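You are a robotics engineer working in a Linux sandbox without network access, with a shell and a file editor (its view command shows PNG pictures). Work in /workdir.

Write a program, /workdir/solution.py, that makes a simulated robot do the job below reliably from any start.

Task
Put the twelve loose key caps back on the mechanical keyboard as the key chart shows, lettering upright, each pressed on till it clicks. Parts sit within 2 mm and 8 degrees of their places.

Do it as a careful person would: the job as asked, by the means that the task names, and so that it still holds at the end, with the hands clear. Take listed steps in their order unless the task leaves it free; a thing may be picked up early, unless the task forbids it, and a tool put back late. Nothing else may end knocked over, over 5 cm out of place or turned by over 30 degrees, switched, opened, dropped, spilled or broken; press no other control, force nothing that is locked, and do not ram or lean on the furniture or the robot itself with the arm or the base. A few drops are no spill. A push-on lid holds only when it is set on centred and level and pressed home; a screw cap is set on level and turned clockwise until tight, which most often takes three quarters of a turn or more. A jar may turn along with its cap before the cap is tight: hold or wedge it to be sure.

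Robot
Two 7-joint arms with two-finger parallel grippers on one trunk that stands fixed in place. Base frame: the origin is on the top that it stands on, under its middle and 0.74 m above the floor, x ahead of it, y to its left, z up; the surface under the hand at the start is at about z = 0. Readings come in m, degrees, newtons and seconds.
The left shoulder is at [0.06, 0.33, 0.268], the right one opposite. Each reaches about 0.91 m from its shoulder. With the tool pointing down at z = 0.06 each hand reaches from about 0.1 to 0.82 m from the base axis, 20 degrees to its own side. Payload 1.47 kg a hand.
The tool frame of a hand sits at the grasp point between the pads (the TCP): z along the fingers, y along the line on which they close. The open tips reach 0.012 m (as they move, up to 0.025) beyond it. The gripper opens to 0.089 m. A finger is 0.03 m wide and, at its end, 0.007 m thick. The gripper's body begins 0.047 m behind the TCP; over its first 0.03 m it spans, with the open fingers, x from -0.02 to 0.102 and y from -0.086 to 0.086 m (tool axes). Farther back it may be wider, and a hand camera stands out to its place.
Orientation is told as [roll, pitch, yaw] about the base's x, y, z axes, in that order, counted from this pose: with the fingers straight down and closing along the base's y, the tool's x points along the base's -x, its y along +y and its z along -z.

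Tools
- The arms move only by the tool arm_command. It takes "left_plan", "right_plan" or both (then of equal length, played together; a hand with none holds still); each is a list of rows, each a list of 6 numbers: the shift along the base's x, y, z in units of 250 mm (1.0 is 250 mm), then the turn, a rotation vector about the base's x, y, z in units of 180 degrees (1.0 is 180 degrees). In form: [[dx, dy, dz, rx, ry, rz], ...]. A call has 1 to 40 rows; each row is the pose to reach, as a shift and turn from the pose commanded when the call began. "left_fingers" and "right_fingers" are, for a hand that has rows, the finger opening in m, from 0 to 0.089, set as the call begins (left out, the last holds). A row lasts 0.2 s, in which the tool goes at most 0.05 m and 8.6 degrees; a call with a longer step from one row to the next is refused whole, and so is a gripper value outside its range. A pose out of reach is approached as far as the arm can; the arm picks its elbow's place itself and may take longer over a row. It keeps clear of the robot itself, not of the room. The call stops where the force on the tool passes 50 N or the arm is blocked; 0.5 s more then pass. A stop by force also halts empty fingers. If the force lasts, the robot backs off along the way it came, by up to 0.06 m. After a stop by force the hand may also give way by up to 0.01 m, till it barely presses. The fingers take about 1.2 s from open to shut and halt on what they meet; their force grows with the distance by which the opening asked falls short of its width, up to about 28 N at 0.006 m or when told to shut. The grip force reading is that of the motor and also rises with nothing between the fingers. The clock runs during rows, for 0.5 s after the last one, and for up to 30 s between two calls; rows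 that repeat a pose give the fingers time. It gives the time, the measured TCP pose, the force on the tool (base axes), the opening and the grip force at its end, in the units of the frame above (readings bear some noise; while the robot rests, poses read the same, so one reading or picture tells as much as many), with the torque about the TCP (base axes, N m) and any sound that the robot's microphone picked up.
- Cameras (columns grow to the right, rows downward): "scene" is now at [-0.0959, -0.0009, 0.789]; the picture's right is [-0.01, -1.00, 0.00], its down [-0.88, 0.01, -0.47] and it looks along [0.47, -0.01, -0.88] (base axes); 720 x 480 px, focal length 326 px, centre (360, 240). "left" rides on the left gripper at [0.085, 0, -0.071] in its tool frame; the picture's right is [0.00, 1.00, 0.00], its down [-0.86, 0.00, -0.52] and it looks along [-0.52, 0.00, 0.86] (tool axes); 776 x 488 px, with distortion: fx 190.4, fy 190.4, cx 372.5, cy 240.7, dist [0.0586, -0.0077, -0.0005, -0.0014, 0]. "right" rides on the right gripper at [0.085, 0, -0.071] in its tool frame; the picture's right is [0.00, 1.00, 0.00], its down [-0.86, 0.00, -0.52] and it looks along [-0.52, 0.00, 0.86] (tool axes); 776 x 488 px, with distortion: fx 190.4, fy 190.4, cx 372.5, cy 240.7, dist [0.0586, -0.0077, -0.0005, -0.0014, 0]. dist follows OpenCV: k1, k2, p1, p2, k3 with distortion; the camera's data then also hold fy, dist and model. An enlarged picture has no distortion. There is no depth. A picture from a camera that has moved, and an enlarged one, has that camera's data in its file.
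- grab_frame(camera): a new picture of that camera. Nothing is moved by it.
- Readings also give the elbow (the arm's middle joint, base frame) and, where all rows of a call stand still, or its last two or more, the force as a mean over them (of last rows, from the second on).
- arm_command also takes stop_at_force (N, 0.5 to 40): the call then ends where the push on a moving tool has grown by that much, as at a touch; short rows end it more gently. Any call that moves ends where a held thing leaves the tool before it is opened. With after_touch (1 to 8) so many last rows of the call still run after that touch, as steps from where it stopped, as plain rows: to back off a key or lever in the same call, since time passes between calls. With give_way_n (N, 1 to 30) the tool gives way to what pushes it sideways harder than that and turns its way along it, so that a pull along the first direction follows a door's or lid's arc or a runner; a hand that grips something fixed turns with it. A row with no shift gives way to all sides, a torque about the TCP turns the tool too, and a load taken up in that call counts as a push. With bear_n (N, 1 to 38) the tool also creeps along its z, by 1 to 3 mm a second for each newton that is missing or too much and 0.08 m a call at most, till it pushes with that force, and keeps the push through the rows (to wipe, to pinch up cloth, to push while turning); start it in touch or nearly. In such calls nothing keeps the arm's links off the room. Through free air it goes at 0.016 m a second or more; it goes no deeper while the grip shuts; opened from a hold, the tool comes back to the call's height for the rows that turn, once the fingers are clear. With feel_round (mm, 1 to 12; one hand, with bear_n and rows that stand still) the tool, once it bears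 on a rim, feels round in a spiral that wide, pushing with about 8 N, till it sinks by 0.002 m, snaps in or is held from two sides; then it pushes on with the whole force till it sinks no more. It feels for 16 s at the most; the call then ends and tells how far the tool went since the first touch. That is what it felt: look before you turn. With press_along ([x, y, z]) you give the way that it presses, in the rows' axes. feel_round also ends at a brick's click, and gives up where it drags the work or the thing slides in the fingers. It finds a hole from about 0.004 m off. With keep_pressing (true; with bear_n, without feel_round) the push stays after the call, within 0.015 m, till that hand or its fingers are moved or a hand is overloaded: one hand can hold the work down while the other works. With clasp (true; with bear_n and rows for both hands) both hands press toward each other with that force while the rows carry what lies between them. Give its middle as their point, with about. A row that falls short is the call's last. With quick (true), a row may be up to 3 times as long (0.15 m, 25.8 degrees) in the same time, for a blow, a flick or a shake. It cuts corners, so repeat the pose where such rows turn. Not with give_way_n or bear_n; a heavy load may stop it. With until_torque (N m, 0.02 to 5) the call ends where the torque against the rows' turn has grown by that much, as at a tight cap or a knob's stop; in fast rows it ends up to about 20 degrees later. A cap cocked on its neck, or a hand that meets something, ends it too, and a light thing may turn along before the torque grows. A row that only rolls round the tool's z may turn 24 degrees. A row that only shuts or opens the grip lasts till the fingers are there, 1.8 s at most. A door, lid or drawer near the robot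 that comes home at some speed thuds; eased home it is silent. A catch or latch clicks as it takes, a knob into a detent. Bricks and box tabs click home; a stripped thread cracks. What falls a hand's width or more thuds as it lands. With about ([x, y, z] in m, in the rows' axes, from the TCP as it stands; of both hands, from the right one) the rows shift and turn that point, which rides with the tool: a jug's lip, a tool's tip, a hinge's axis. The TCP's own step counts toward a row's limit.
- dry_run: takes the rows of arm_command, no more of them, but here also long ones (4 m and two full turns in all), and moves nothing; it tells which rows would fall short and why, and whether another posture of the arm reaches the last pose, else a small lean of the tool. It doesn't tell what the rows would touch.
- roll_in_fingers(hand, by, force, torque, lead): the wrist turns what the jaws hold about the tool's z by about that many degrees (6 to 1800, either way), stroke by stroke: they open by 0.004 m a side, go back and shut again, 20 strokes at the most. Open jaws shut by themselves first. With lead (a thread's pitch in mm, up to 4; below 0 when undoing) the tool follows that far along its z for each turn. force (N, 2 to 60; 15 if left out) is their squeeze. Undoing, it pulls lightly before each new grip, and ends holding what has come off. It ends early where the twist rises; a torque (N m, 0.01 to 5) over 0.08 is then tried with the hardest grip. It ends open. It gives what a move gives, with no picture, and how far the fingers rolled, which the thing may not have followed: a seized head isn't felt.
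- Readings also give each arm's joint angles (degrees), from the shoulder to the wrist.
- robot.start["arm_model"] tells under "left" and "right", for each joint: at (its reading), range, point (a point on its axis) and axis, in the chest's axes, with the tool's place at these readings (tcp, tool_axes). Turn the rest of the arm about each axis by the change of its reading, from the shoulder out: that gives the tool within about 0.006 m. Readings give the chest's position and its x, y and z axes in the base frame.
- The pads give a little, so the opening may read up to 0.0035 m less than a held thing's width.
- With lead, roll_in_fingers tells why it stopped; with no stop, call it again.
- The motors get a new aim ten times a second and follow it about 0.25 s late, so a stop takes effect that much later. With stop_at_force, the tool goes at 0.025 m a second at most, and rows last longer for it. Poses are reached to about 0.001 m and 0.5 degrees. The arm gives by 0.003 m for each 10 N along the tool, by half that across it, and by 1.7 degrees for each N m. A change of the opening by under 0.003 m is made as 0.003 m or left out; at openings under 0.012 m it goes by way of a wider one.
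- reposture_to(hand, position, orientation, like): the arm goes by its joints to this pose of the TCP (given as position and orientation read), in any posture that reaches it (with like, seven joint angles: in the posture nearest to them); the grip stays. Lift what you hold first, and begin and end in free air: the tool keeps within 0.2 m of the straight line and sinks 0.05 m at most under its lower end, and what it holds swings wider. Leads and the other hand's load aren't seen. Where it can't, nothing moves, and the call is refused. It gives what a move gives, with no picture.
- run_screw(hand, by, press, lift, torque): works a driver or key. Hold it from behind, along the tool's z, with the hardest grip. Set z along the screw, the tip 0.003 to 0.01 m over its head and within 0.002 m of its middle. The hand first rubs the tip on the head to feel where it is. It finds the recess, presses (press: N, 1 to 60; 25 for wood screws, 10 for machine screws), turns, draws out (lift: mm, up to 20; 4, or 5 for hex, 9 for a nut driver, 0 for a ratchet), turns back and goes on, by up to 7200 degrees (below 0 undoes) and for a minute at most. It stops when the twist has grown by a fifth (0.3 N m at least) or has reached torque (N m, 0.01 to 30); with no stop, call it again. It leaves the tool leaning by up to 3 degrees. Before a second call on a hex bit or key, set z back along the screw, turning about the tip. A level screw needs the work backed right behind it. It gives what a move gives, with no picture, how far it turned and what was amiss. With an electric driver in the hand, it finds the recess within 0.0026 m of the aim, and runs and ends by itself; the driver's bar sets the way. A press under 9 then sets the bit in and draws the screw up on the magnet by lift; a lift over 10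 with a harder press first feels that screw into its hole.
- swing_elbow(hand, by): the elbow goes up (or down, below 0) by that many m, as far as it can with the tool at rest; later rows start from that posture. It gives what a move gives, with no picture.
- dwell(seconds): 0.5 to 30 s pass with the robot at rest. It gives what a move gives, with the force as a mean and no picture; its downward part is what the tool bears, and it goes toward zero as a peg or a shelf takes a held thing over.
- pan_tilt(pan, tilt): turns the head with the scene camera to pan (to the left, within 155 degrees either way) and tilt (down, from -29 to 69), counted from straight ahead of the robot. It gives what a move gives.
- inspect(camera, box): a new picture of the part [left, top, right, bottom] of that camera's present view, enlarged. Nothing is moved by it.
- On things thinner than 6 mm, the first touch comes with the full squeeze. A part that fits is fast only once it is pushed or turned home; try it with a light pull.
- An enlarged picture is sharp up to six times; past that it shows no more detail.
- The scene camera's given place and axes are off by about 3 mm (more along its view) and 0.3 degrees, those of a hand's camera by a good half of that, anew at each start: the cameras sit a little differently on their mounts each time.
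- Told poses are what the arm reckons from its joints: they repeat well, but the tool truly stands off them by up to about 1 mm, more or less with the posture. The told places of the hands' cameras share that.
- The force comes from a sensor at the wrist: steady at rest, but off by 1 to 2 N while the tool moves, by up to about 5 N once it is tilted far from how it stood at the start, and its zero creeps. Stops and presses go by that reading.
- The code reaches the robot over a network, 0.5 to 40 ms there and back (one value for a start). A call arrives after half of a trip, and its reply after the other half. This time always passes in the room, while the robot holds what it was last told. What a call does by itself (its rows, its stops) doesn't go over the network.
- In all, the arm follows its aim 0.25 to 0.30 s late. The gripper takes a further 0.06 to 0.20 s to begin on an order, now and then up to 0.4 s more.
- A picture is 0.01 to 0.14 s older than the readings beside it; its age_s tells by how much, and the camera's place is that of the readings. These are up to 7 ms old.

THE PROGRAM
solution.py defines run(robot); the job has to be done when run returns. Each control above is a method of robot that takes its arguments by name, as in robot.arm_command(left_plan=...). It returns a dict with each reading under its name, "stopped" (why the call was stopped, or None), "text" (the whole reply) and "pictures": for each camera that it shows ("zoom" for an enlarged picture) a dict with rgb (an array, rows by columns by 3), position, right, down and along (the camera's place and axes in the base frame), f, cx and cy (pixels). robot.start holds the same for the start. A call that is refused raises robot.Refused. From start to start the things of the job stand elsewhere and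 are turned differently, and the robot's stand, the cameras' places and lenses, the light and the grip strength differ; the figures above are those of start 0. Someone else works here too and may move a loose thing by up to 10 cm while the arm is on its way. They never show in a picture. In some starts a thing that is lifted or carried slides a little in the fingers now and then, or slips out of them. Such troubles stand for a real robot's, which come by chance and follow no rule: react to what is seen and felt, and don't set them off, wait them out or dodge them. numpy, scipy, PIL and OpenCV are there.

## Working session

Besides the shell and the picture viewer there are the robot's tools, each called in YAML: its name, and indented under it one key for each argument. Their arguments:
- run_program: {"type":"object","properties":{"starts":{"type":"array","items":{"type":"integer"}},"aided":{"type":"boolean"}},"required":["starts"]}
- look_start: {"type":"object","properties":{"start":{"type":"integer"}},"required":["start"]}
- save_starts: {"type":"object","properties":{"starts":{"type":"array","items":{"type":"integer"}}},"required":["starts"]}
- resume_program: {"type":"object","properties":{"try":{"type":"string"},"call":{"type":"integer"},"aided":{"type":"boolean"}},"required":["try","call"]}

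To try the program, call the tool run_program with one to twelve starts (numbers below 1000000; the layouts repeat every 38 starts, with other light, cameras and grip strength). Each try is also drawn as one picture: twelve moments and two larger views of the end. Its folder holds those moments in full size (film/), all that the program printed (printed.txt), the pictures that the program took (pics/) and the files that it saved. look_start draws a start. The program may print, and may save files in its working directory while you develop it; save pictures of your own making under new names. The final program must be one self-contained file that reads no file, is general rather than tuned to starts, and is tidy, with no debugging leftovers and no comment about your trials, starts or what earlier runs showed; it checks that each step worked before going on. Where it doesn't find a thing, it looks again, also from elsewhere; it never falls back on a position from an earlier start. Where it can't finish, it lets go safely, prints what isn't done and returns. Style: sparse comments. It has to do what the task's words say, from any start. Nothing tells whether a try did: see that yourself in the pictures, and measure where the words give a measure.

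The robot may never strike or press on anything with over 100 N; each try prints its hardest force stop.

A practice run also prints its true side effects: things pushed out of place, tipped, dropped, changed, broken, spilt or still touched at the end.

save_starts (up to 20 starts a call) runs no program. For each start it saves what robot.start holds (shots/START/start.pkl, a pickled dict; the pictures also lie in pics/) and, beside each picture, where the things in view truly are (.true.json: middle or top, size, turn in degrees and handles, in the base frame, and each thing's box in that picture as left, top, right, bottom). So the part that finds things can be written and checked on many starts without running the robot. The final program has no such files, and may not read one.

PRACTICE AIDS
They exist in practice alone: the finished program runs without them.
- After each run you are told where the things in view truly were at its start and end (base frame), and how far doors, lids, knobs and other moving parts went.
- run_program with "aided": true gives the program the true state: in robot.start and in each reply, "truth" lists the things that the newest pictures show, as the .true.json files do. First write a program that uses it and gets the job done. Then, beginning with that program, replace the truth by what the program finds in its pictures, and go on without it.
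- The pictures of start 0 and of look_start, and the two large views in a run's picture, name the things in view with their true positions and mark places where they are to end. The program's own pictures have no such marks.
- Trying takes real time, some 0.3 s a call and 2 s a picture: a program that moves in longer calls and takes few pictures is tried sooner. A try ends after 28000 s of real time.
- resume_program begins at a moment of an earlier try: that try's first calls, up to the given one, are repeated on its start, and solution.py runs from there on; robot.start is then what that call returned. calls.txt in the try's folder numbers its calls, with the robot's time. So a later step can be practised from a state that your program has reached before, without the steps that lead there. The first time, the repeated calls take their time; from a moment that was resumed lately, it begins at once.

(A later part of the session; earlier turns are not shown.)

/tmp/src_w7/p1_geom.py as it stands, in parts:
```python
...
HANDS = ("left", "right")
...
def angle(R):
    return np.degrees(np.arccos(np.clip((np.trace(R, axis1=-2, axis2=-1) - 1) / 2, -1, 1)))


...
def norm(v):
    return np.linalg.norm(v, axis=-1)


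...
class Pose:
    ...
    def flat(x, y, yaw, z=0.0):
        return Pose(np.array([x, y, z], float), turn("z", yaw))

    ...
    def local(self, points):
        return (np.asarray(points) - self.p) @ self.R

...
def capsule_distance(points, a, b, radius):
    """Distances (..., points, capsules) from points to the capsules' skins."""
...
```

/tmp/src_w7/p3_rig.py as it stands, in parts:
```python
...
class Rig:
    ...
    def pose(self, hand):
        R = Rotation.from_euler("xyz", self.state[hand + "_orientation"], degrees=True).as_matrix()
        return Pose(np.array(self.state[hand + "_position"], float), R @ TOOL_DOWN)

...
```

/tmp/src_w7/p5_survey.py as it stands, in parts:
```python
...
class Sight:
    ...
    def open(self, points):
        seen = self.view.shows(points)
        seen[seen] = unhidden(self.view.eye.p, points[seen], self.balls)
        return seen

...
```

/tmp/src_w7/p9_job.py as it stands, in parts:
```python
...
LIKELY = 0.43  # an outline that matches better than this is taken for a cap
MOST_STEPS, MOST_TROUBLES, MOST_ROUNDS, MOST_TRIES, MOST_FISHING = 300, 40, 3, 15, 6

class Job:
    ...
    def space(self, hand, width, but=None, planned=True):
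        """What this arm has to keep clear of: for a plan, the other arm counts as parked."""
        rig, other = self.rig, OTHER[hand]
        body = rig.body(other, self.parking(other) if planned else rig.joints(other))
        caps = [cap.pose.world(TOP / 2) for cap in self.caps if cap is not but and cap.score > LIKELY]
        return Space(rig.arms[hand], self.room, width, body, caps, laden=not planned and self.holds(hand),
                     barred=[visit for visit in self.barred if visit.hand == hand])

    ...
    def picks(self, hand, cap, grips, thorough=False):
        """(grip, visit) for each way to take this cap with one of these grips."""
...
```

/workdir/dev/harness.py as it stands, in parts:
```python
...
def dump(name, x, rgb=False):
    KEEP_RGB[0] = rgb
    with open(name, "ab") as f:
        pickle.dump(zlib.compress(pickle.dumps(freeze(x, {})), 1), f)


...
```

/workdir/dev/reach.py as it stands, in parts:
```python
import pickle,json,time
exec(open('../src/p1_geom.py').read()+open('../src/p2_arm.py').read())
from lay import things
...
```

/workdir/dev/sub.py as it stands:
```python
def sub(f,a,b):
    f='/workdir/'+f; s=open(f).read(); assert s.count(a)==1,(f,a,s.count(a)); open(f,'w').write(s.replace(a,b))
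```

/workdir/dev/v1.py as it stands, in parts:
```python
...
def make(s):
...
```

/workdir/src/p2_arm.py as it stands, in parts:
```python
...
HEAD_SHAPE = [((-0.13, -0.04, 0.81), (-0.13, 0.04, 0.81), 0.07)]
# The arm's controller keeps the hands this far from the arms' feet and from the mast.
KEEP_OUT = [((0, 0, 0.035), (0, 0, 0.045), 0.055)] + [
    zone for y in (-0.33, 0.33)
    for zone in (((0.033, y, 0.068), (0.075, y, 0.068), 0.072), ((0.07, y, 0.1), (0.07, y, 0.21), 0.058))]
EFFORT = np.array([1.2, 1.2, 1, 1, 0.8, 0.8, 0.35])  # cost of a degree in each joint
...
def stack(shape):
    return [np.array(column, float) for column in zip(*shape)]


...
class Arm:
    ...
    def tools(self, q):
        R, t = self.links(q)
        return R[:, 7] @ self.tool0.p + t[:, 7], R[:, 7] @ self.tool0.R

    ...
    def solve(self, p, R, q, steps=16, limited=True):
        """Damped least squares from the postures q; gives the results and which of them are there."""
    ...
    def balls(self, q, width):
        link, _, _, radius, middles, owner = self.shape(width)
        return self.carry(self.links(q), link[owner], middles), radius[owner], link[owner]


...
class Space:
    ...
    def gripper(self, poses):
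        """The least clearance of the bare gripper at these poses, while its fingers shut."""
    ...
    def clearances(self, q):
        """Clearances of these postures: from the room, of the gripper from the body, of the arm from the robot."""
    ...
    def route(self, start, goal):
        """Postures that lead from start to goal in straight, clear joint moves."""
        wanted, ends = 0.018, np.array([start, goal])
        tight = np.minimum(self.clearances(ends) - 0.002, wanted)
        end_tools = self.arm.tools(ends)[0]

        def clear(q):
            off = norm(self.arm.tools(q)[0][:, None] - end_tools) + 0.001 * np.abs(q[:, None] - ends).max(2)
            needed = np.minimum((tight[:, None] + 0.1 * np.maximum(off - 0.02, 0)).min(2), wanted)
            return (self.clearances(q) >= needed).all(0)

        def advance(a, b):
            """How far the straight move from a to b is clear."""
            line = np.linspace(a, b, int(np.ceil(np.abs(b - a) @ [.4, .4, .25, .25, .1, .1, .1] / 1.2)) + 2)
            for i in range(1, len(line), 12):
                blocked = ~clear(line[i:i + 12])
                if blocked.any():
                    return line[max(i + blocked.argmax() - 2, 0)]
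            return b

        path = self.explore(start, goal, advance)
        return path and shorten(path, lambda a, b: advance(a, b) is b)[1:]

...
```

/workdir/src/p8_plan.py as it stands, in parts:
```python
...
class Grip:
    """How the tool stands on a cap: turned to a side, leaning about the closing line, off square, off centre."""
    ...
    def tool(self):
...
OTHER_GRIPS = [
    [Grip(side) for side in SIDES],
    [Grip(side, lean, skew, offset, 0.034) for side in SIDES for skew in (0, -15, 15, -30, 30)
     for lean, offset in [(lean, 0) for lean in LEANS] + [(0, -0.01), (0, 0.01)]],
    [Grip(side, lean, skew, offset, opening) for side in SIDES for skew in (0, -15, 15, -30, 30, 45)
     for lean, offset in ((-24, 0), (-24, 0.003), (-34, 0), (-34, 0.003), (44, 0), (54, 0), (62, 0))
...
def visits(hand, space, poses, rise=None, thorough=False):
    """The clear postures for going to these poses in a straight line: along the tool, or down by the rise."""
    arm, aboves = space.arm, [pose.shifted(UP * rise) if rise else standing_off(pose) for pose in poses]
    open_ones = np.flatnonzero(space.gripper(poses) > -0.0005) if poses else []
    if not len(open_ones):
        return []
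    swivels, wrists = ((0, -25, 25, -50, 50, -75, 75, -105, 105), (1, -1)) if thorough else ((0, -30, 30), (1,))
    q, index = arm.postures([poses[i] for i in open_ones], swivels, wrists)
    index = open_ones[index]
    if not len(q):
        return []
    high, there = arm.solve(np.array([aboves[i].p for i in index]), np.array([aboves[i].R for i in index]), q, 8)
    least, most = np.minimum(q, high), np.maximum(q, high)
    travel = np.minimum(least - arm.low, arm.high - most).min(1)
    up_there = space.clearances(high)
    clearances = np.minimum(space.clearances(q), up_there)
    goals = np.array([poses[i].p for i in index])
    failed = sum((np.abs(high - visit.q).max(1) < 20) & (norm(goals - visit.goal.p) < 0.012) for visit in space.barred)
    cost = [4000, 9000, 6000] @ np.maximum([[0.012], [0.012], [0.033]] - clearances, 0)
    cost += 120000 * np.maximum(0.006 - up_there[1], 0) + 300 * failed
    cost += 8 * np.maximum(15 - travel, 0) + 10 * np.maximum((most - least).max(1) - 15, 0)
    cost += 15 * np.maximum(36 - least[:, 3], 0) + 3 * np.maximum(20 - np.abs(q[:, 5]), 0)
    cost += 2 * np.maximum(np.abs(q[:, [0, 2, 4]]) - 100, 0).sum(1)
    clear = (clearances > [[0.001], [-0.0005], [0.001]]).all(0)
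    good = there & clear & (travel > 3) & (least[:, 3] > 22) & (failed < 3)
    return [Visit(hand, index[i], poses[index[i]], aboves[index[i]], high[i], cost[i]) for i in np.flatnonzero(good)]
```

```bash
cd /workdir && grep -E "^F9|TROUBLE|gripped" runs/049_start109/notes.txt | sed -n '/^F9/,$p' | cut -c1-130 | head -26; cat > /tmp/k2.py <<'E'
exec(open('/workdir/dev/v1.py').read().split("if __name__")[0])
# model clearances of planned picks, against whether the controller let them pass
import re
rows=[]
job=make(0)
for f in sorted(glob.glob('/workdir/runs/04[0-9]_*/notes.txt')):
    L=open(f).read().split('\n')
    for i,l in enumerate(L):
        m=re.match(r'F\w+ \S+ \[(.*?)\] (\S+) (\S+) (\S+) (\S+) (\S+) (\S+) False (\w+) \[(.*?)\]',l)
        if not m: continue
        rest=' '.join(itertools.takewhile(lambda x:not x.startswith('@'),L[i+1:]))
        res='cannot' if 'cannot go on' in rest else 'short' if 'does not reach' in rest else 'ok' if 'gripped' in rest else None
        if not res: continue
        hand=m[8]; arm=job.rig.arms[hand]; q=np.array(m[9].split(),float); g=Grip(*map(float,m.groups()[2:7]))
        at=Pose.flat(*map(float,m[1].split()[:2]),float(m[2]))*g.tool()
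        q2=arm.solve(at.p,at.R,q)[0]
        rows.append((res,f.split('/')[3],hand,q,q2[0],g,at))
pickle.dump([(r[0],r[1],r[2],r[3],r[4],vars(r[5]),r[6].p,r[6].R) for r in rows],open('/tmp/picks.pkl','wb'))
out=[]
for res,run,hand,q,q2,g,at in rows:
    arm=job.rig.arms[hand]; sp=job.space(hand,g.opening); m,r,l=arm.balls(q2,g.opening); m=m[0]
    ko=(capsule_distance(m,*stack(KEEP_OUT))-r[:,None])[l==7]; i,j=np.unravel_index(ko.argmin(),ko.shape)
    loc=at.local(m[l==7][i])
    c=sp.clearances(q2)[1:,0]
    if res!='ok' or c[0]<.008: out.append((res,round(c[0]*1000,1),round(c[1]*1000),run[4:],hand[0],int(g.lean),'zone',j,round(ko.min()*1000,1),(loc*1000).round().astype(int),'z',round(m[l==7][i][2]*1000),at.p[:2].round(3)))
for o in sorted(out,key=lambda o:(o[0],o[1])): print(*o)
print(len(rows))
E
python3 /tmp/k2.py
```

```text
F9 0 [0.1304 0.3937 0.    ] -173 180 62 0 0 0.034 False left [ 41.  30. -53. 144.  10.  80. 157.] 86
TROUBLE the left hand cannot go on from there
F9 0 [0.1304 0.3937 0.    ] -173 180 62 0 0 0.034 False left [ -73.   31.   54.  143.  -26.   87. -163.] 108
TROUBLE the left hand cannot go on from there
F9 0 [0.1304 0.3937 0.    ] -173 0 -34 15 0 0.034 False left [ 24. -35. -61. 166. -31.  74.  20.] 133
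TROUBLE the left hand cannot go on from there
F9 0 [0.1304 0.3937 0.    ] -173 0 -34 15 0 0.034 False left [ -7. -22. -26. 168. -14.  67.   3.] 146
TROUBLE the left hand cannot go on from there
  gripped 0.0168 28.0 [ 0.4 -0.1  0.1] False
  gripped 0.0157 27.8 [-0.3  0.1  0.9] False
  gripped 0.0168 28.0 [0.2 0.5 0.2] False
  gripped 0.0157 27.4 [-0.2 -0.3  0.3] False
F9 0 [0.1304 0.3937 0.    ] -173 0 -34 15 0 0.034 False left [-30. -20.   0. 168.  -5.  66.  -5.] 149
TROUBLE the left hand cannot go on from there
F9 0 [0.1304 0.3937 0.    ] -173 0 -34 15 0 0.034 False left [-53. -22.  26. 168.   4.  66. -13.] 149
TROUBLE the left hand cannot go on from there
F9 0 [0.1304 0.3937 0.    ] -173 180 62 0 0 0.034 False left [ 102.  -35. -122.  143.  -28.   89. -160.] 135
TROUBLE the left hand cannot go on from there
F9 0 [0.1304 0.3937 0.    ] -173 180 62 0 0 0.034 False left [  9.  20. -24. 145.  -2.  79. 170.] 169
TROUBLE the left hand cannot go on from there
F9 0 [0.1304 0.3937 0.    ] -173 0 -34 0 0.003 0.034 False left [ -66.   28.   55.  147.  153.  -57. -157.] 208
TROUBLE the left hand cannot go on from there
F9 0 [0.1304 0.3937 0.    ] -173 0 -24 30 0 0.034 False left [  68.  -32.  -95.  154.  148.  -53. -138.] 147
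  gripped 0.016 27.9 [0.3 0.6 1.3] False
F9 0 [0.29 0.35 0.  ] -120 0 0 0 0.005 0.03 False left [ 16. -35. -30. 174. -26.  40.  71.] 75
  gripped 0.0157 28.0 [ 0.9 -0.8  0.4] False
cannot -0.3 68 start109 l -34 zone 3 -0.3 [-10  24   6] z 31 [0.141 0.395]
cannot 1.0 13 start81 r -34 zone 3 1.0 [-10  24   6] z 31 [0.038 0.245]
cannot 1.0 31 start81 l -34 zone 3 1.0 [-10  24   6] z 31 [0.038 0.245]
cannot 1.0 41 start81 l -34 zone 3 1.0 [-10  24   6] z 31 [0.038 0.245]
cannot 2.2 57 start68 r 44 zone 1 2.2 [ 13 -20  21] z 24 [ 0.162 -0.335]
cannot 2.2 60 start109 l -34 zone 3 2.2 [-10  24   6] z 31 [0.138 0.397]
cannot 2.2 55 start109 l -34 zone 3 2.2 [-10  24   6] z 31 [0.138 0.397]
cannot 2.2 54 start109 l -34 zone 3 2.2 [-10  24   6] z 31 [0.138 0.397]
cannot 2.2 38 start109 l -34 zone 3 2.2 [-10  24   6] z 31 [0.138 0.397]
cannot 3.1 60 start68 l -24 zone 1 3.1 [-10  24  -7] z 41 [ 0.157 -0.337]
cannot 3.1 60 start68 l -24 zone 1 3.1 [-10  24  -7] z 41 [ 0.157 -0.337]
cannot 3.1 60 start68 l -24 zone 1 3.1 [-10  24  -7] z 41 [ 0.157 -0.337]
cannot 3.1 52 start68 l -24 zone 1 3.1 [-10  24  -7] z 41 [ 0.157 -0.337]
cannot 3.1 91 start109 l 62 zone 3 3.1 [ 13 -20  21] z 28 [0.149 0.396]
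cannot 3.1 71 start109 l 62 zone 3 3.1 [ 13 -20  21] z 28 [0.149 0.396]
cannot 3.1 93 start109 l 62 zone 3 3.1 [ 12 -20  21] z 28 [0.149 0.396]
cannot 3.1 94 start109 l 62 zone 3 3.1 [ 13 -20  21] z 28 [0.149 0.396]
cannot 3.7 20 start43 r 24 zone 3 3.7 [ 92   0 -82] z 143 [-0.009  0.24 ]
cannot 4.0 61 start68 l -24 zone 1 4.0 [-10 -24   6] z 29 [ 0.159 -0.333]
cannot 4.1 61 start68 l -24 zone 1 4.1 [-10  24   6] z 29 [ 0.159 -0.335]
cannot 4.1 61 start68 l -24 zone 1 4.1 [-10  24   6] z 29 [ 0.159 -0.335]
cannot 4.1 54 start68 l -24 zone 1 4.1 [-10  24   6] z 29 [ 0.159 -0.335]
cannot 4.1 32 start68 l -24 zone 1 4.1 [-10  24   6] z 29 [ 0.159 -0.335]
cannot 6.6 25 start81 r 24 zone 3 6.6 [ 92   0 -82] z 143 [-0.007  0.231]
ok -0.4 46 start43 l -34 zone 3 2.2 [-10 -24   6] z 31 [0.041 0.243]
ok -0.2 7 start81 l 54 zone 3 -0.2 [12 21 21] z 27 [0.041 0.241]
ok 0.0 53 start72 r -34 zone 1 2.5 [-10 -24   6] z 31 [ 0.026 -0.412]
ok 0.5 60 start93 r 0 zone 0 52.5 [-45  -7 -91] z 121 [ 0.135 -0.035]
ok 0.9 40 start70 r -24 zone 0 5.1 [-12 -21  21] z 17 [0.071 0.045]
ok 1.0 58 start50 l 62 zone 3 2.7 [ 13 -20  21] z 28 [-0.046  0.271]
ok 1.2 80 start72 r 62 zone 1 1.2 [ 13 -20  21] z 28 [ 0.047 -0.421]
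ok 1.6 83 start111 r 62 zone 1 1.6 [ 12 -21  21] z 28 [ 0.036 -0.424]
ok 1.7 16 start46 r 0 zone 3 1.7 [  0 -60 -45] z 75 [0.187 0.368]
ok 2.1 87 start65 r 44 zone 0 3.5 [ 12 -20  21] z 24 [ 0.089 -0.007]
ok 2.1 18 start76 r 24 zone 4 2.1 [ 92   0 -82] z 143 [0.147 0.255]
ok 2.5 42 start46 r -24 zone 0 6.7 [-13  21  21] z 17 [-0.045 -0.069]
ok 2.8 81 start73 r 62 zone 1 2.8 [13 21 21] z 28 [ 0.042 -0.422]
ok 3.2 37 start65 l -34 zone 1 3.2 [-10  24   6] z 31 [ 0.063 -0.24 ]
ok 3.2 64 start87 l -24 zone 1 3.2 [-10  24   6] z 29 [ 0.155 -0.288]
ok 3.5 64 start102 l -24 zone 1 3.5 [-10  24  -7] z 41 [ 0.136 -0.26 ]
ok 3.7 51 start102 r 0 zone 0 39.4 [  0 -60 -45] z 75 [ 0.125 -0.053]
ok 4.0 54 start68 l -24 zone 1 4.0 [-10 -24   6] z 29 [ 0.159 -0.333]
ok 4.0 82 start72 r 62 zone 1 4.0 [ 12 -21  21] z 28 [ 0.047 -0.424]
ok 4.3 11 start45 r 0 zone 3 4.3 [  0  60 -45] z 76 [0.185 0.278]
ok 4.5 33 start68 l -24 zone 1 4.5 [-10  24   6] z 29 [ 0.16  -0.335]
ok 4.5 29 start76 l -24 zone 1 4.5 [-10 -24   6] z 29 [ 0.125 -0.263]
ok 4.7 37 start84 r -12 zone 0 10.5 [-10 -24   6] z 26 [-0.037 -0.071]
ok 4.8 15 start61 l 0 zone 1 4.8 [  0  60 -45] z 76 [ 0.189 -0.377]
ok 5.1 33 start43 l -12 zone 0 9.2 [-10 -24   6] z 26 [ 0.034 -0.089]
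ok 5.9 57 start50 l 44 zone 2 5.9 [ 92   0 -82] z 153 [ 0.114 -0.246]
ok 6.3 64 start109 l -24 zone 3 6.3 [-10  24   6] z 29 [0.134 0.397]
ok 6.5 62 start63 r -24 zone 3 6.5 [-10  24   6] z 29 [0.158 0.308]
ok 6.9 71 start56 r -12 zone 0 43.6 [-10  24   6] z 26 [0.12  0.004]
ok 6.9 19 start81 r -24 zone 3 6.9 [-10 -24  -7] z 41 [-0.01   0.241]
ok 7.1 16 start46 r -12 zone 0 11.4 [-10  24   6] z 26 [0.017 0.086]
ok 7.3 17 start70 l 0 zone 1 7.3 [-45  -7 -91] z 122 [ 0.186 -0.28 ]
ok 7.5 28 start39 r 12 zone 4 8.7 [ 92   0 -82] z 130 [0.032 0.173]
ok 7.6 14 start84 r 0 zone 3 7.6 [-11  40 -55] z 85 [0.186 0.372]
ok 7.7 35 start43 l 54 zone 3 7.7 [ 10 -24   6] z 33 [-0.024  0.243]
ok 7.7 42 start98 l -12 zone 2 7.7 [-45   7 -91] z 129 [ 0.164 -0.283]
short -0.4 34 start43 r -34 zone 3 2.2 [-10 -24   6] z 31 [0.041 0.243]
short 4.5 62 start68 l -24 zone 1 4.5 [-10 -24   6] z 29 [ 0.161 -0.335]
short 5.9 62 start63 r -24 zone 3 5.9 [-10  24   6] z 29 [0.157 0.309]
short 6.4 24 start84 l 0 zone 1 6.4 [-45  -7 -91] z 121 [ 0.194 -0.321]
short 6.4 16 start84 l 0 zone 1 6.4 [-45  -7 -91] z 122 [ 0.194 -0.321]
752
```

```bash
cd /workdir && python3 - <<'E'
exec(open('dev/sub.py').read())
sub('src/p2_arm.py',"((0.033, y, 0.068), (0.075, y, 0.068), 0.072)","((0.033, y, 0.068), (0.077, y, 0.063), 0.072)")
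sub('src/p8_plan.py','''    goals = np.array([poses[i].p for i in index])
    failed = sum((np.abs(high - visit.q).max(1) < 20) & (norm(goals - visit.goal.p) < 0.012) for visit in space.barred)
''','''    places, turns = arm.tools(q)
    same_posture = same_pose = 0
    for visit in space.barred:
        apart = norm(places - visit.goal.p)
        same_posture += (apart < 0.012) & (np.abs(high - visit.q).max(1) < 20)
        same_pose += (apart < 0.004) & (angle(turns @ visit.goal.R.T) < 5)
''')
sub('src/p8_plan.py',"+ 300 * failed","+ 200 * same_posture + 120 * same_pose")
sub('src/p8_plan.py',"& (failed < 3)","& (same_posture < 3)")
sub('src/p9_job.py',"= 300, 40, 3, 15, 6","= 300, 60, 3, 21, 6")
E
python3 /tmp/k2.py | awk '$1!="ok" || $2<1.5' | cut -c1-80 | uniq; python3 dev/v1.py 0 5 11 12 25 26 27 30 34 35; sh build.sh
```

```text
cannot -4.0 68 start109 l -34 zone 3 -4.0 [-10  24   6] z 31 [0.141 0.395]
cannot -2.1 57 start68 r 44 zone 1 -2.1 [ 13 -20  21] z 24 [ 0.162 -0.335]
cannot -1.4 60 start109 l -34 zone 3 -1.4 [-10  24   6] z 31 [0.138 0.397]
cannot -1.4 55 start109 l -34 zone 3 -1.4 [-10  24   6] z 31 [0.138 0.397]
cannot -1.4 54 start109 l -34 zone 3 -1.4 [-10  24   6] z 31 [0.138 0.397]
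cannot -1.4 38 start109 l -34 zone 3 -1.4 [-10  24   6] z 31 [0.138 0.397]
cannot -0.7 60 start68 l -24 zone 1 -0.7 [-10  24   6] z 29 [ 0.157 -0.337]
cannot -0.7 52 start68 l -24 zone 1 -0.7 [-10  24   6] z 29 [ 0.157 -0.337]
cannot -0.7 91 start109 l 62 zone 3 -0.7 [ 13 -20  21] z 28 [0.149 0.396]
cannot -0.7 71 start109 l 62 zone 3 -0.7 [ 13 -20  21] z 28 [0.149 0.396]
cannot -0.7 93 start109 l 62 zone 3 -0.7 [ 12 -20  21] z 28 [0.149 0.396]
cannot -0.7 94 start109 l 62 zone 3 -0.7 [ 13 -20  21] z 28 [0.149 0.396]
cannot 0.0 61 start68 l -24 zone 1 0.0 [-10 -24   6] z 29 [ 0.159 -0.333]
cannot 0.2 61 start68 l -24 zone 1 0.2 [-10  24   6] z 29 [ 0.159 -0.335]
cannot 0.2 54 start68 l -24 zone 1 0.2 [-10  24   6] z 29 [ 0.159 -0.335]
cannot 0.2 32 start68 l -24 zone 1 0.2 [-10  24   6] z 29 [ 0.159 -0.335]
cannot 1.0 13 start81 r -34 zone 3 1.0 [-10  24   6] z 31 [0.038 0.245]
cannot 1.0 31 start81 l -34 zone 3 1.0 [-10  24   6] z 31 [0.038 0.245]
cannot 1.0 41 start81 l -34 zone 3 1.0 [-10  24   6] z 31 [0.038 0.245]
cannot 3.7 20 start43 r 24 zone 3 3.7 [ 92   0 -82] z 143 [-0.009  0.24 ]
cannot 6.6 25 start81 r 24 zone 3 6.6 [ 92   0 -82] z 143 [-0.007  0.231]
ok -1.9 7 start81 l 54 zone 3 -1.9 [12 21 21] z 27 [0.041 0.241]
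ok -0.8 64 start87 l -24 zone 1 -0.8 [-10  24   6] z 29 [ 0.155 -0.288]
ok -0.4 46 start43 l -34 zone 3 0.6 [-10 -24   6] z 31 [0.041 0.243]
ok -0.1 64 start102 l -24 zone 1 -0.1 [-10  24   6] z 29 [ 0.136 -0.26 ]
ok 0.0 54 start68 l -24 zone 1 0.0 [-10 -24   6] z 29 [ 0.159 -0.333]
ok 0.0 53 start72 r -34 zone 1 1.4 [-12 -21  21] z 21 [ 0.026 -0.412]
ok 0.5 60 start93 r 0 zone 0 52.5 [-45  -7 -91] z 121 [ 0.135 -0.035]
ok 0.6 33 start68 l -24 zone 1 0.6 [-10  24   6] z 29 [ 0.16  -0.335]
ok 0.7 80 start72 r 62 zone 1 0.7 [13 21 21] z 28 [ 0.047 -0.421]
ok 0.9 37 start65 l -34 zone 1 0.9 [-10  24   6] z 31 [ 0.063 -0.24 ]
ok 0.9 40 start70 r -24 zone 0 5.1 [-12 -21  21] z 17 [0.071 0.045]
ok 1.0 16 start46 r 0 zone 3 1.0 [  0 -60 -45] z 75 [0.187 0.368]
ok 1.0 58 start50 l 62 zone 3 2.7 [ 13 -20  21] z 28 [-0.046  0.271]
ok 1.1 81 start73 r 62 zone 1 1.1 [13 21 21] z 28 [ 0.042 -0.422]
short -0.4 34 start43 r -34 zone 3 0.6 [-10 -24   6] z 31 [0.041 0.243]
short 0.5 62 start68 l -24 zone 1 0.5 [-10 -24   6] z 29 [ 0.161 -0.335]
short 2.2 62 start63 r -24 zone 3 2.2 [-10  24   6] z 29 [0.157 0.309]
short 7.8 24 start84 l 0 zone 1 7.8 [-45  -7 -91] z 121 [ 0.194 -0.321]
short 7.8 16 start84 l 0 zone 1 7.8 [-45  -7 -91] z 122 [ 0.194 -0.321]
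752
0 [ 0.126 -0.268] 91 l (90, -34, -30, 0, 0.034) [ 75  25   4 119  66  23  77] 92 route 1 t 0.2 0.0
0 [ 0.052 -0.219] 111 l (270, -24, 0, 0, 0.034) [ 46  26  46 128 -71  27 -99] 33 route 3 t 0.7 0.6
5 [ 0.02  -0.227] 110 l (180, -24, 0, 0, 0.034) [  57   23   35  128  -64   18 -113] 48 route 12 t 0.6 2.2
5 [ 0.031 -0.087] 102 l (270, -12, -15, 0, 0.034) [ 38  15  50 134  -1  42  65] 67 route 1 t 0.9 0.0
5 [-0.009  0.245] 109 r (90, -24, 0, 0, 0.034) [  56   27   37  125  -56   14 -138] 146 route None t 0.6 5.6
5 [0.04  0.255] 78 r (0, -34, -15, 0.003, 0.034) [  49   28   40  125 -100   18  -86] 234 route 5 t 0.7 1.7
5 [ 0.143 -0.282] 96 l (0, -24, 0, 0, 0.034) [ 52  36  25 103  14  37  97] 56 route 2 t 0.4 0.3
11 [ 0.148 -0.287] 98 l (270, -24, 30, 0, 0.034) [53 41 25 93 10 48 86] 93 route 1 t 0.2 0.0
12 [ 0.105 -0.255] 87 l (0, 44, 0, 0, 0.034) [  73   23    5  124   93   27 -129] 102 route 2 t 0.2 0.4
12 [-0.032  0.274] 108 l (180, -34, -15, 0, 0.034) [ 98 -23  26 169  21  67   3] 173 route 3 t 0.2 0.7
25 [0.152 0.313] 94 r (180, -34, 0, 0, 0.034) [51 50 25 80 18 57 75] 99 route 2 t 0.2 0.4
26 [ 0.135 -0.26 ] 103 l (180, -24, 0, 0, 0.034) [ 52  37  26 101  13  45  84] 94 route 1 t 0.6 0.0
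27 [ 0.062 -0.242] 88 l (0, -34, 0, 0, 0.034) [  91   34  -24  114  -99  -36 -113] 101 route 3 t 0.4 0.7
30 [ 0.152 -0.337] 92 l (0, -24, 30, 0, 0.065) [ 79  74 -24  29  43  93  56] 191 route 3 t 0.7 0.6
30 [ 0.098 -0.249] 89 l (180, -34, 0, 0, 0.034) [  84   31  -17  116  -97  -27 -109] 41 route 5 t 0.4 0.9
34 [ 0.048 -0.402] 73 r (0, 62, 0, 0, 0.034) [-36  29 -53 146  16  82 160] 129 route 2 t 0.1 0.6
35 [ 0.041 -0.404] 76 r (270, 62, 0, 0, 0.034) [-47  30 -53 145  18  83 160] 109 route 1 t 0.1 0.1
35 [ 0.088 -0.236] 98 l (0, -34, 0, 0, 0.034) [  77   27   -8  123  -91  -21 -116] 15 route 2 t 0.6 0.5
2026 lines
```

```bash
cd /workdir && cat > /tmp/k3.py <<'E'
exec(open('/workdir/dev/v1.py').read().split("if __name__")[0])
for s,xy in ((5,(.04,.255)),(30,(.152,-.337)),(34,(.048,-.402)),(35,(.041,-.404)),(8,(-.041,-.064)),(32,(.068,.039))):
    job=make(s); cap=min(job.caps,key=lambda c:norm(c.pose.p[:2]-xy)); job.caps=[cap]
    best={}
    for hand in HANDS:
        for g,v in job.picks(hand,cap,OTHER_GRIPS[1]+OTHER_GRIPS[2],True):
            c=job.space(hand,g.opening,but=cap).gripper([v.goal])[0]
            k=(g.side,g.lean,g.skew,g.offset,g.opening); t=(round(v.cost+g.cost),hand[0],round(float(c)*1000,1))
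            best[k]=min(best.get(k,(1e9,)),t)
    print(s,len(best)); 
    for k in sorted(best,key=best.get)[:8]: print('   ',k,best[k])
E
python3 /tmp/k3.py
```

```text
5 12
    (0, -34, -15, 0.003, 0.034) (490, 'r', 1.8)
    (0, -34, -15, 0, 0.05) (531, 'r', 0.3)
    (0, -34, -15, 0.003, 0.05) (559, 'r', 2.7)
    (0, -34, -15, 0, 0.065) (595, 'r', 0.1)
    (0, -34, -15, 0.003, 0.065) (623, 'r', 2.7)
    (0, -34, -15, 0, 0.08) (652, 'r', -0.2)
    (0, -24, -15, 0.003, 0.065) (652, 'r', 0.3)
    (0, -34, -15, 0.003, 0.08) (679, 'r', 2.4)
30 18
    (0, -24, 30, 0.003, 0.034) (571, 'r', 1.8)
    (0, -24, 30, 0, 0.065) (588, 'l', 4.1)
    (0, -24, 30, 0.003, 0.05) (588, 'r', 3.9)
    (180, 44, 30, 0, 0.05) (604, 'r', 1.7)
    (0, -24, 45, 0.003, 0.065) (630, 'l', 3.2)
    (0, -24, 30, 0, 0.08) (633, 'l', 7.4)
    (0, -24, 30, 0.003, 0.065) (639, 'r', 6.6)
    (0, -24, 45, 0, 0.08) (642, 'l', 3.5)
34 7
    (0, 62, 0, 0, 0.034) (335, 'r', 0.7)
    (0, 62, 0, 0, 0.05) (406, 'r', 1.7)
    (0, 62, 0, 0, 0.065) (460, 'r', 3.9)
    (0, 62, 0, 0, 0.08) (501, 'r', 6.7)
    (0, 54, 0, 0, 0.065) (503, 'r', 0.9)
    (0, 54, 0, 0, 0.08) (548, 'r', 3.4)
    (0, 62, -15, 0, 0.08) (663, 'r', 0.9)
35 17
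    (270, 62, 0, 0, 0.034) (315, 'r', 0.5)
    (270, 62, 0, 0, 0.05) (384, 'r', 1.3)
    (270, 62, 15, 0, 0.034) (425, 'r', 1.9)
    (270, 62, 0, 0, 0.065) (438, 'r', 3.5)
    (270, 54, 15, 0, 0.034) (468, 'r', -0.5)
    (270, 62, 0, 0, 0.08) (479, 'r', 7.2)
    (270, 62, 15, 0, 0.05) (497, 'r', 2.4)
    (270, 54, 0, 0, 0.065) (503, 'r', 0.6)
8 5
    (270, -12, 15, 0, 0.034) (292, 'r', 2.1)
    (270, -24, 15, 0, 0.034) (355, 'r', 1.1)
    (270, -24, 15, 0.003, 0.034) (398, 'r', 4.0)
    (270, -24, 15, 0, 0.05) (424, 'r', 0.8)
    (270, -24, 15, 0.003, 0.05) (467, 'r', 3.8)
32 49
    (90, 34, 0, 0, 0.034) (226, 'r', 0.8)
    (90, 44, 0, 0, 0.034) (237, 'l', 2.9)
    (270, -24, 0, 0.003, 0.034) (244, 'r', 2.4)
    (90, 34, -15, 0, 0.034) (264, 'r', 6.3)
    (90, 54, 0, 0, 0.034) (266, 'l', 1.4)
    (270, -24, -15, 0, 0.034) (275, 'r', 2.0)
    (90, 44, -15, 0, 0.034) (287, 'l', 8.4)
    (90, 44, 0, 0, 0.05) (300, 'l', 2.9)
```

```bash
cd /workdir && python3 - <<'E'
exec(open('dev/sub.py').read())
sub('src/p2_arm.py','''# The arm's controller keeps the hands this far from the arms' feet and from the mast.
KEEP_OUT = [((0, 0, 0.035), (0, 0, 0.045), 0.055)] + [''','''# The arm's controller keeps the hands at least this far from the mast and from the arms' feet.
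KEEP_OUT = [((0, 0, 0.035), (0, 0, 0.045), 0.052)] + [''')
sub('src/p2_arm.py',"(0.077, y, 0.063), 0.072), ((0.07, y, 0.1), (0.07, y, 0.21), 0.058))","(0.077, y, 0.063), 0.069), ((0.07, y, 0.1), (0.07, y, 0.21), 0.056))")
sub('src/p8_plan.py',"[[0.012], [0.012], [0.033]]","[[0.012], [0.014], [0.033]]")
sub('src/p8_plan.py','''    cost += 120000 * np.maximum(0.006 - up_there[1], 0) + 200 * same_posture + 120 * same_pose
''','''    cost += 50000 * np.maximum(0.004 - clearances[1], 0) + 120000 * np.maximum(0.008 - up_there[1], 0)
    cost += 200 * same_posture + 120 * same_pose
''')
sub('src/p2_arm.py',"wanted, ends = 0.018,","wanted, ends = 0.02,")
E
python3 /tmp/k3.py | awk '/^[0-9]/{n=0} n++<5'; python3 dev/v1.py 0 2 5 7 8 12 25 27 30 32 33; sh build.sh
```

```text
5 17
    (0, -34, -15, 0.003, 0.034) (528, 'r', 3.3)
    (0, -34, -15, 0.003, 0.05) (550, 'r', 3.1)
    (0, -34, -15, 0, 0.05) (556, 'r', 0.5)
    (0, -34, -15, 0, 0.065) (586, 'r', 0.1)
30 28
    (0, -24, 30, 0.003, 0.034) (518, 'r', 4.8)
    (0, -24, 30, 0, 0.05) (529, 'l', 4.3)
    (0, -24, 45, 0.003, 0.05) (564, 'l', 4.1)
    (0, -24, 30, 0, 0.065) (579, 'l', 7.1)
34 14
    (0, 62, 0, 0, 0.034) (341, 'r', 3.7)
    (0, 62, 0, 0, 0.05) (397, 'r', 4.7)
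    (0, 62, 0, 0, 0.065) (451, 'r', 6.9)
    (0, 62, 0, 0, 0.08) (492, 'r', 6.7)
35 28
    (270, 62, 0, 0, 0.034) (330, 'r', 3.5)
    (270, 62, 0, 0, 0.05) (375, 'r', 4.3)
    (270, 62, 15, 0, 0.034) (416, 'r', 4.9)
    (270, 62, 0, 0, 0.065) (429, 'r', 6.5)
8 5
    (270, -12, 15, 0, 0.034) (406, 'r', 2.1)
    (270, -24, 15, 0.003, 0.034) (416, 'r', 4.0)
    (270, -24, 15, 0, 0.05) (453, 'r', 0.8)
    (270, -24, 15, 0.003, 0.05) (485, 'r', 3.8)
32 49
    (90, 34, -15, 0, 0.034) (282, 'r', 6.3)
    (90, 54, 0, 0, 0.034) (284, 'l', 1.4)
    (90, 44, -15, 0, 0.034) (305, 'l', 8.4)
    (90, 44, 0, 0, 0.034) (308, 'l', 2.9)
0 [ 0.126 -0.268] 91 l (90, -24, -30, 0, 0.034) [ 33  37  47 117 -21  21 147] 106 route 2 t 0.4 0.2
0 [ 0.052 -0.219] 111 l (270, -24, 0, 0, 0.034) [ 46  26  46 128 -71  27 -99] 33 route 3 t 0.9 1.4
2 [-0.001  0.249] 101 l (0, -34, 0, 0, 0.034) [105 -19  26 166   7  66  -8] 83 route 3 t 0.6 0.9
5 [ 0.02  -0.227] 110 l (180, -24, 0, 0, 0.034) [  57   23   35  128  -64   18 -113] 48 route 4 t 0.8 1.6
5 [ 0.031 -0.087] 102 l (270, -12, -15, 0, 0.034) [ 38  15  50 134  -1  42  65] 85 route 1 t 1.0 0.0
5 [-0.009  0.245] 109 r (90, -24, 0, 0, 0.034) [  56   27   37  125  -56   14 -138] 137 route None t 0.9 6.6
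5 [0.04  0.255] 78 r (0, -34, -15, 0.003, 0.034) [  49   28   40  125 -100   18  -86] 272 route 6 t 0.8 1.0
5 [ 0.143 -0.282] 96 l (0, -24, 0, 0, 0.034) [ 52  36  25 103  14  37  97] 47 route 2 t 0.5 0.2
7 [0.019 0.237] 102 r (90, -24, 0, 0, 0.034) [  50   27   40  127  -60   15 -134] 138 route 5 t 0.7 1.7
8 [-0.041 -0.064] 86 r (270, -12, 15, 0, 0.034) [ 101  -26   20  173   -2   24 -123] 290 route 4 t 1.1 5.8
8 [0.016 0.084] 96 r (0, -12, 0, 0, 0.034) [ 34  26  61 127 -21  52  46] 220 route 2 t 1.0 0.6
12 [ 0.105 -0.255] 87 l (0, 44, 0, 0, 0.034) [  73   23    5  124   93   27 -129] 93 route 2 t 0.3 0.4
12 [-0.032  0.274] 108 l (180, -34, -15, 0.003, 0.034) [ 98 -22  26 168  21  67   3] 138 route 2 t 1.3 1.0
25 [0.152 0.313] 94 r (180, -34, 0, 0, 0.034) [51 50 25 80 18 57 75] 90 route 2 t 0.2 0.3
27 [ 0.062 -0.242] 88 l (180, 44, 0, 0, 0.034) [ 48  34  20 131 -66 -26  15] 81 route 3 t 0.4 0.8
30 [ 0.152 -0.337] 92 l (0, -24, 30, 0, 0.05) [ 79  74 -24  29  43  93  56] 207 route 2 t 0.7 0.6
30 [ 0.098 -0.249] 89 l (180, -34, 0, 0, 0.034) [  84   31  -17  116  -97  -27 -109] 41 route 3 t 0.4 0.5
32 [0.068 0.039] 88 r (90, 34, -15, 0, 0.034) [  29   27   47  123    4   63 -139] 72 route 1 t 0.2 0.0
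33 [0.068 0.075] 111 r (270, 34, 0, 0, 0.034) [  27   27   47  124   10   57 -130] 3 route 1 t 0.7 0.0
33 [0.007 0.099] 109 l (180, 0, 0, -0.0, 0.03) [103 -31   0 174   0  36 149] 119 route 2 t 0.0 0.6
2027 lines
```

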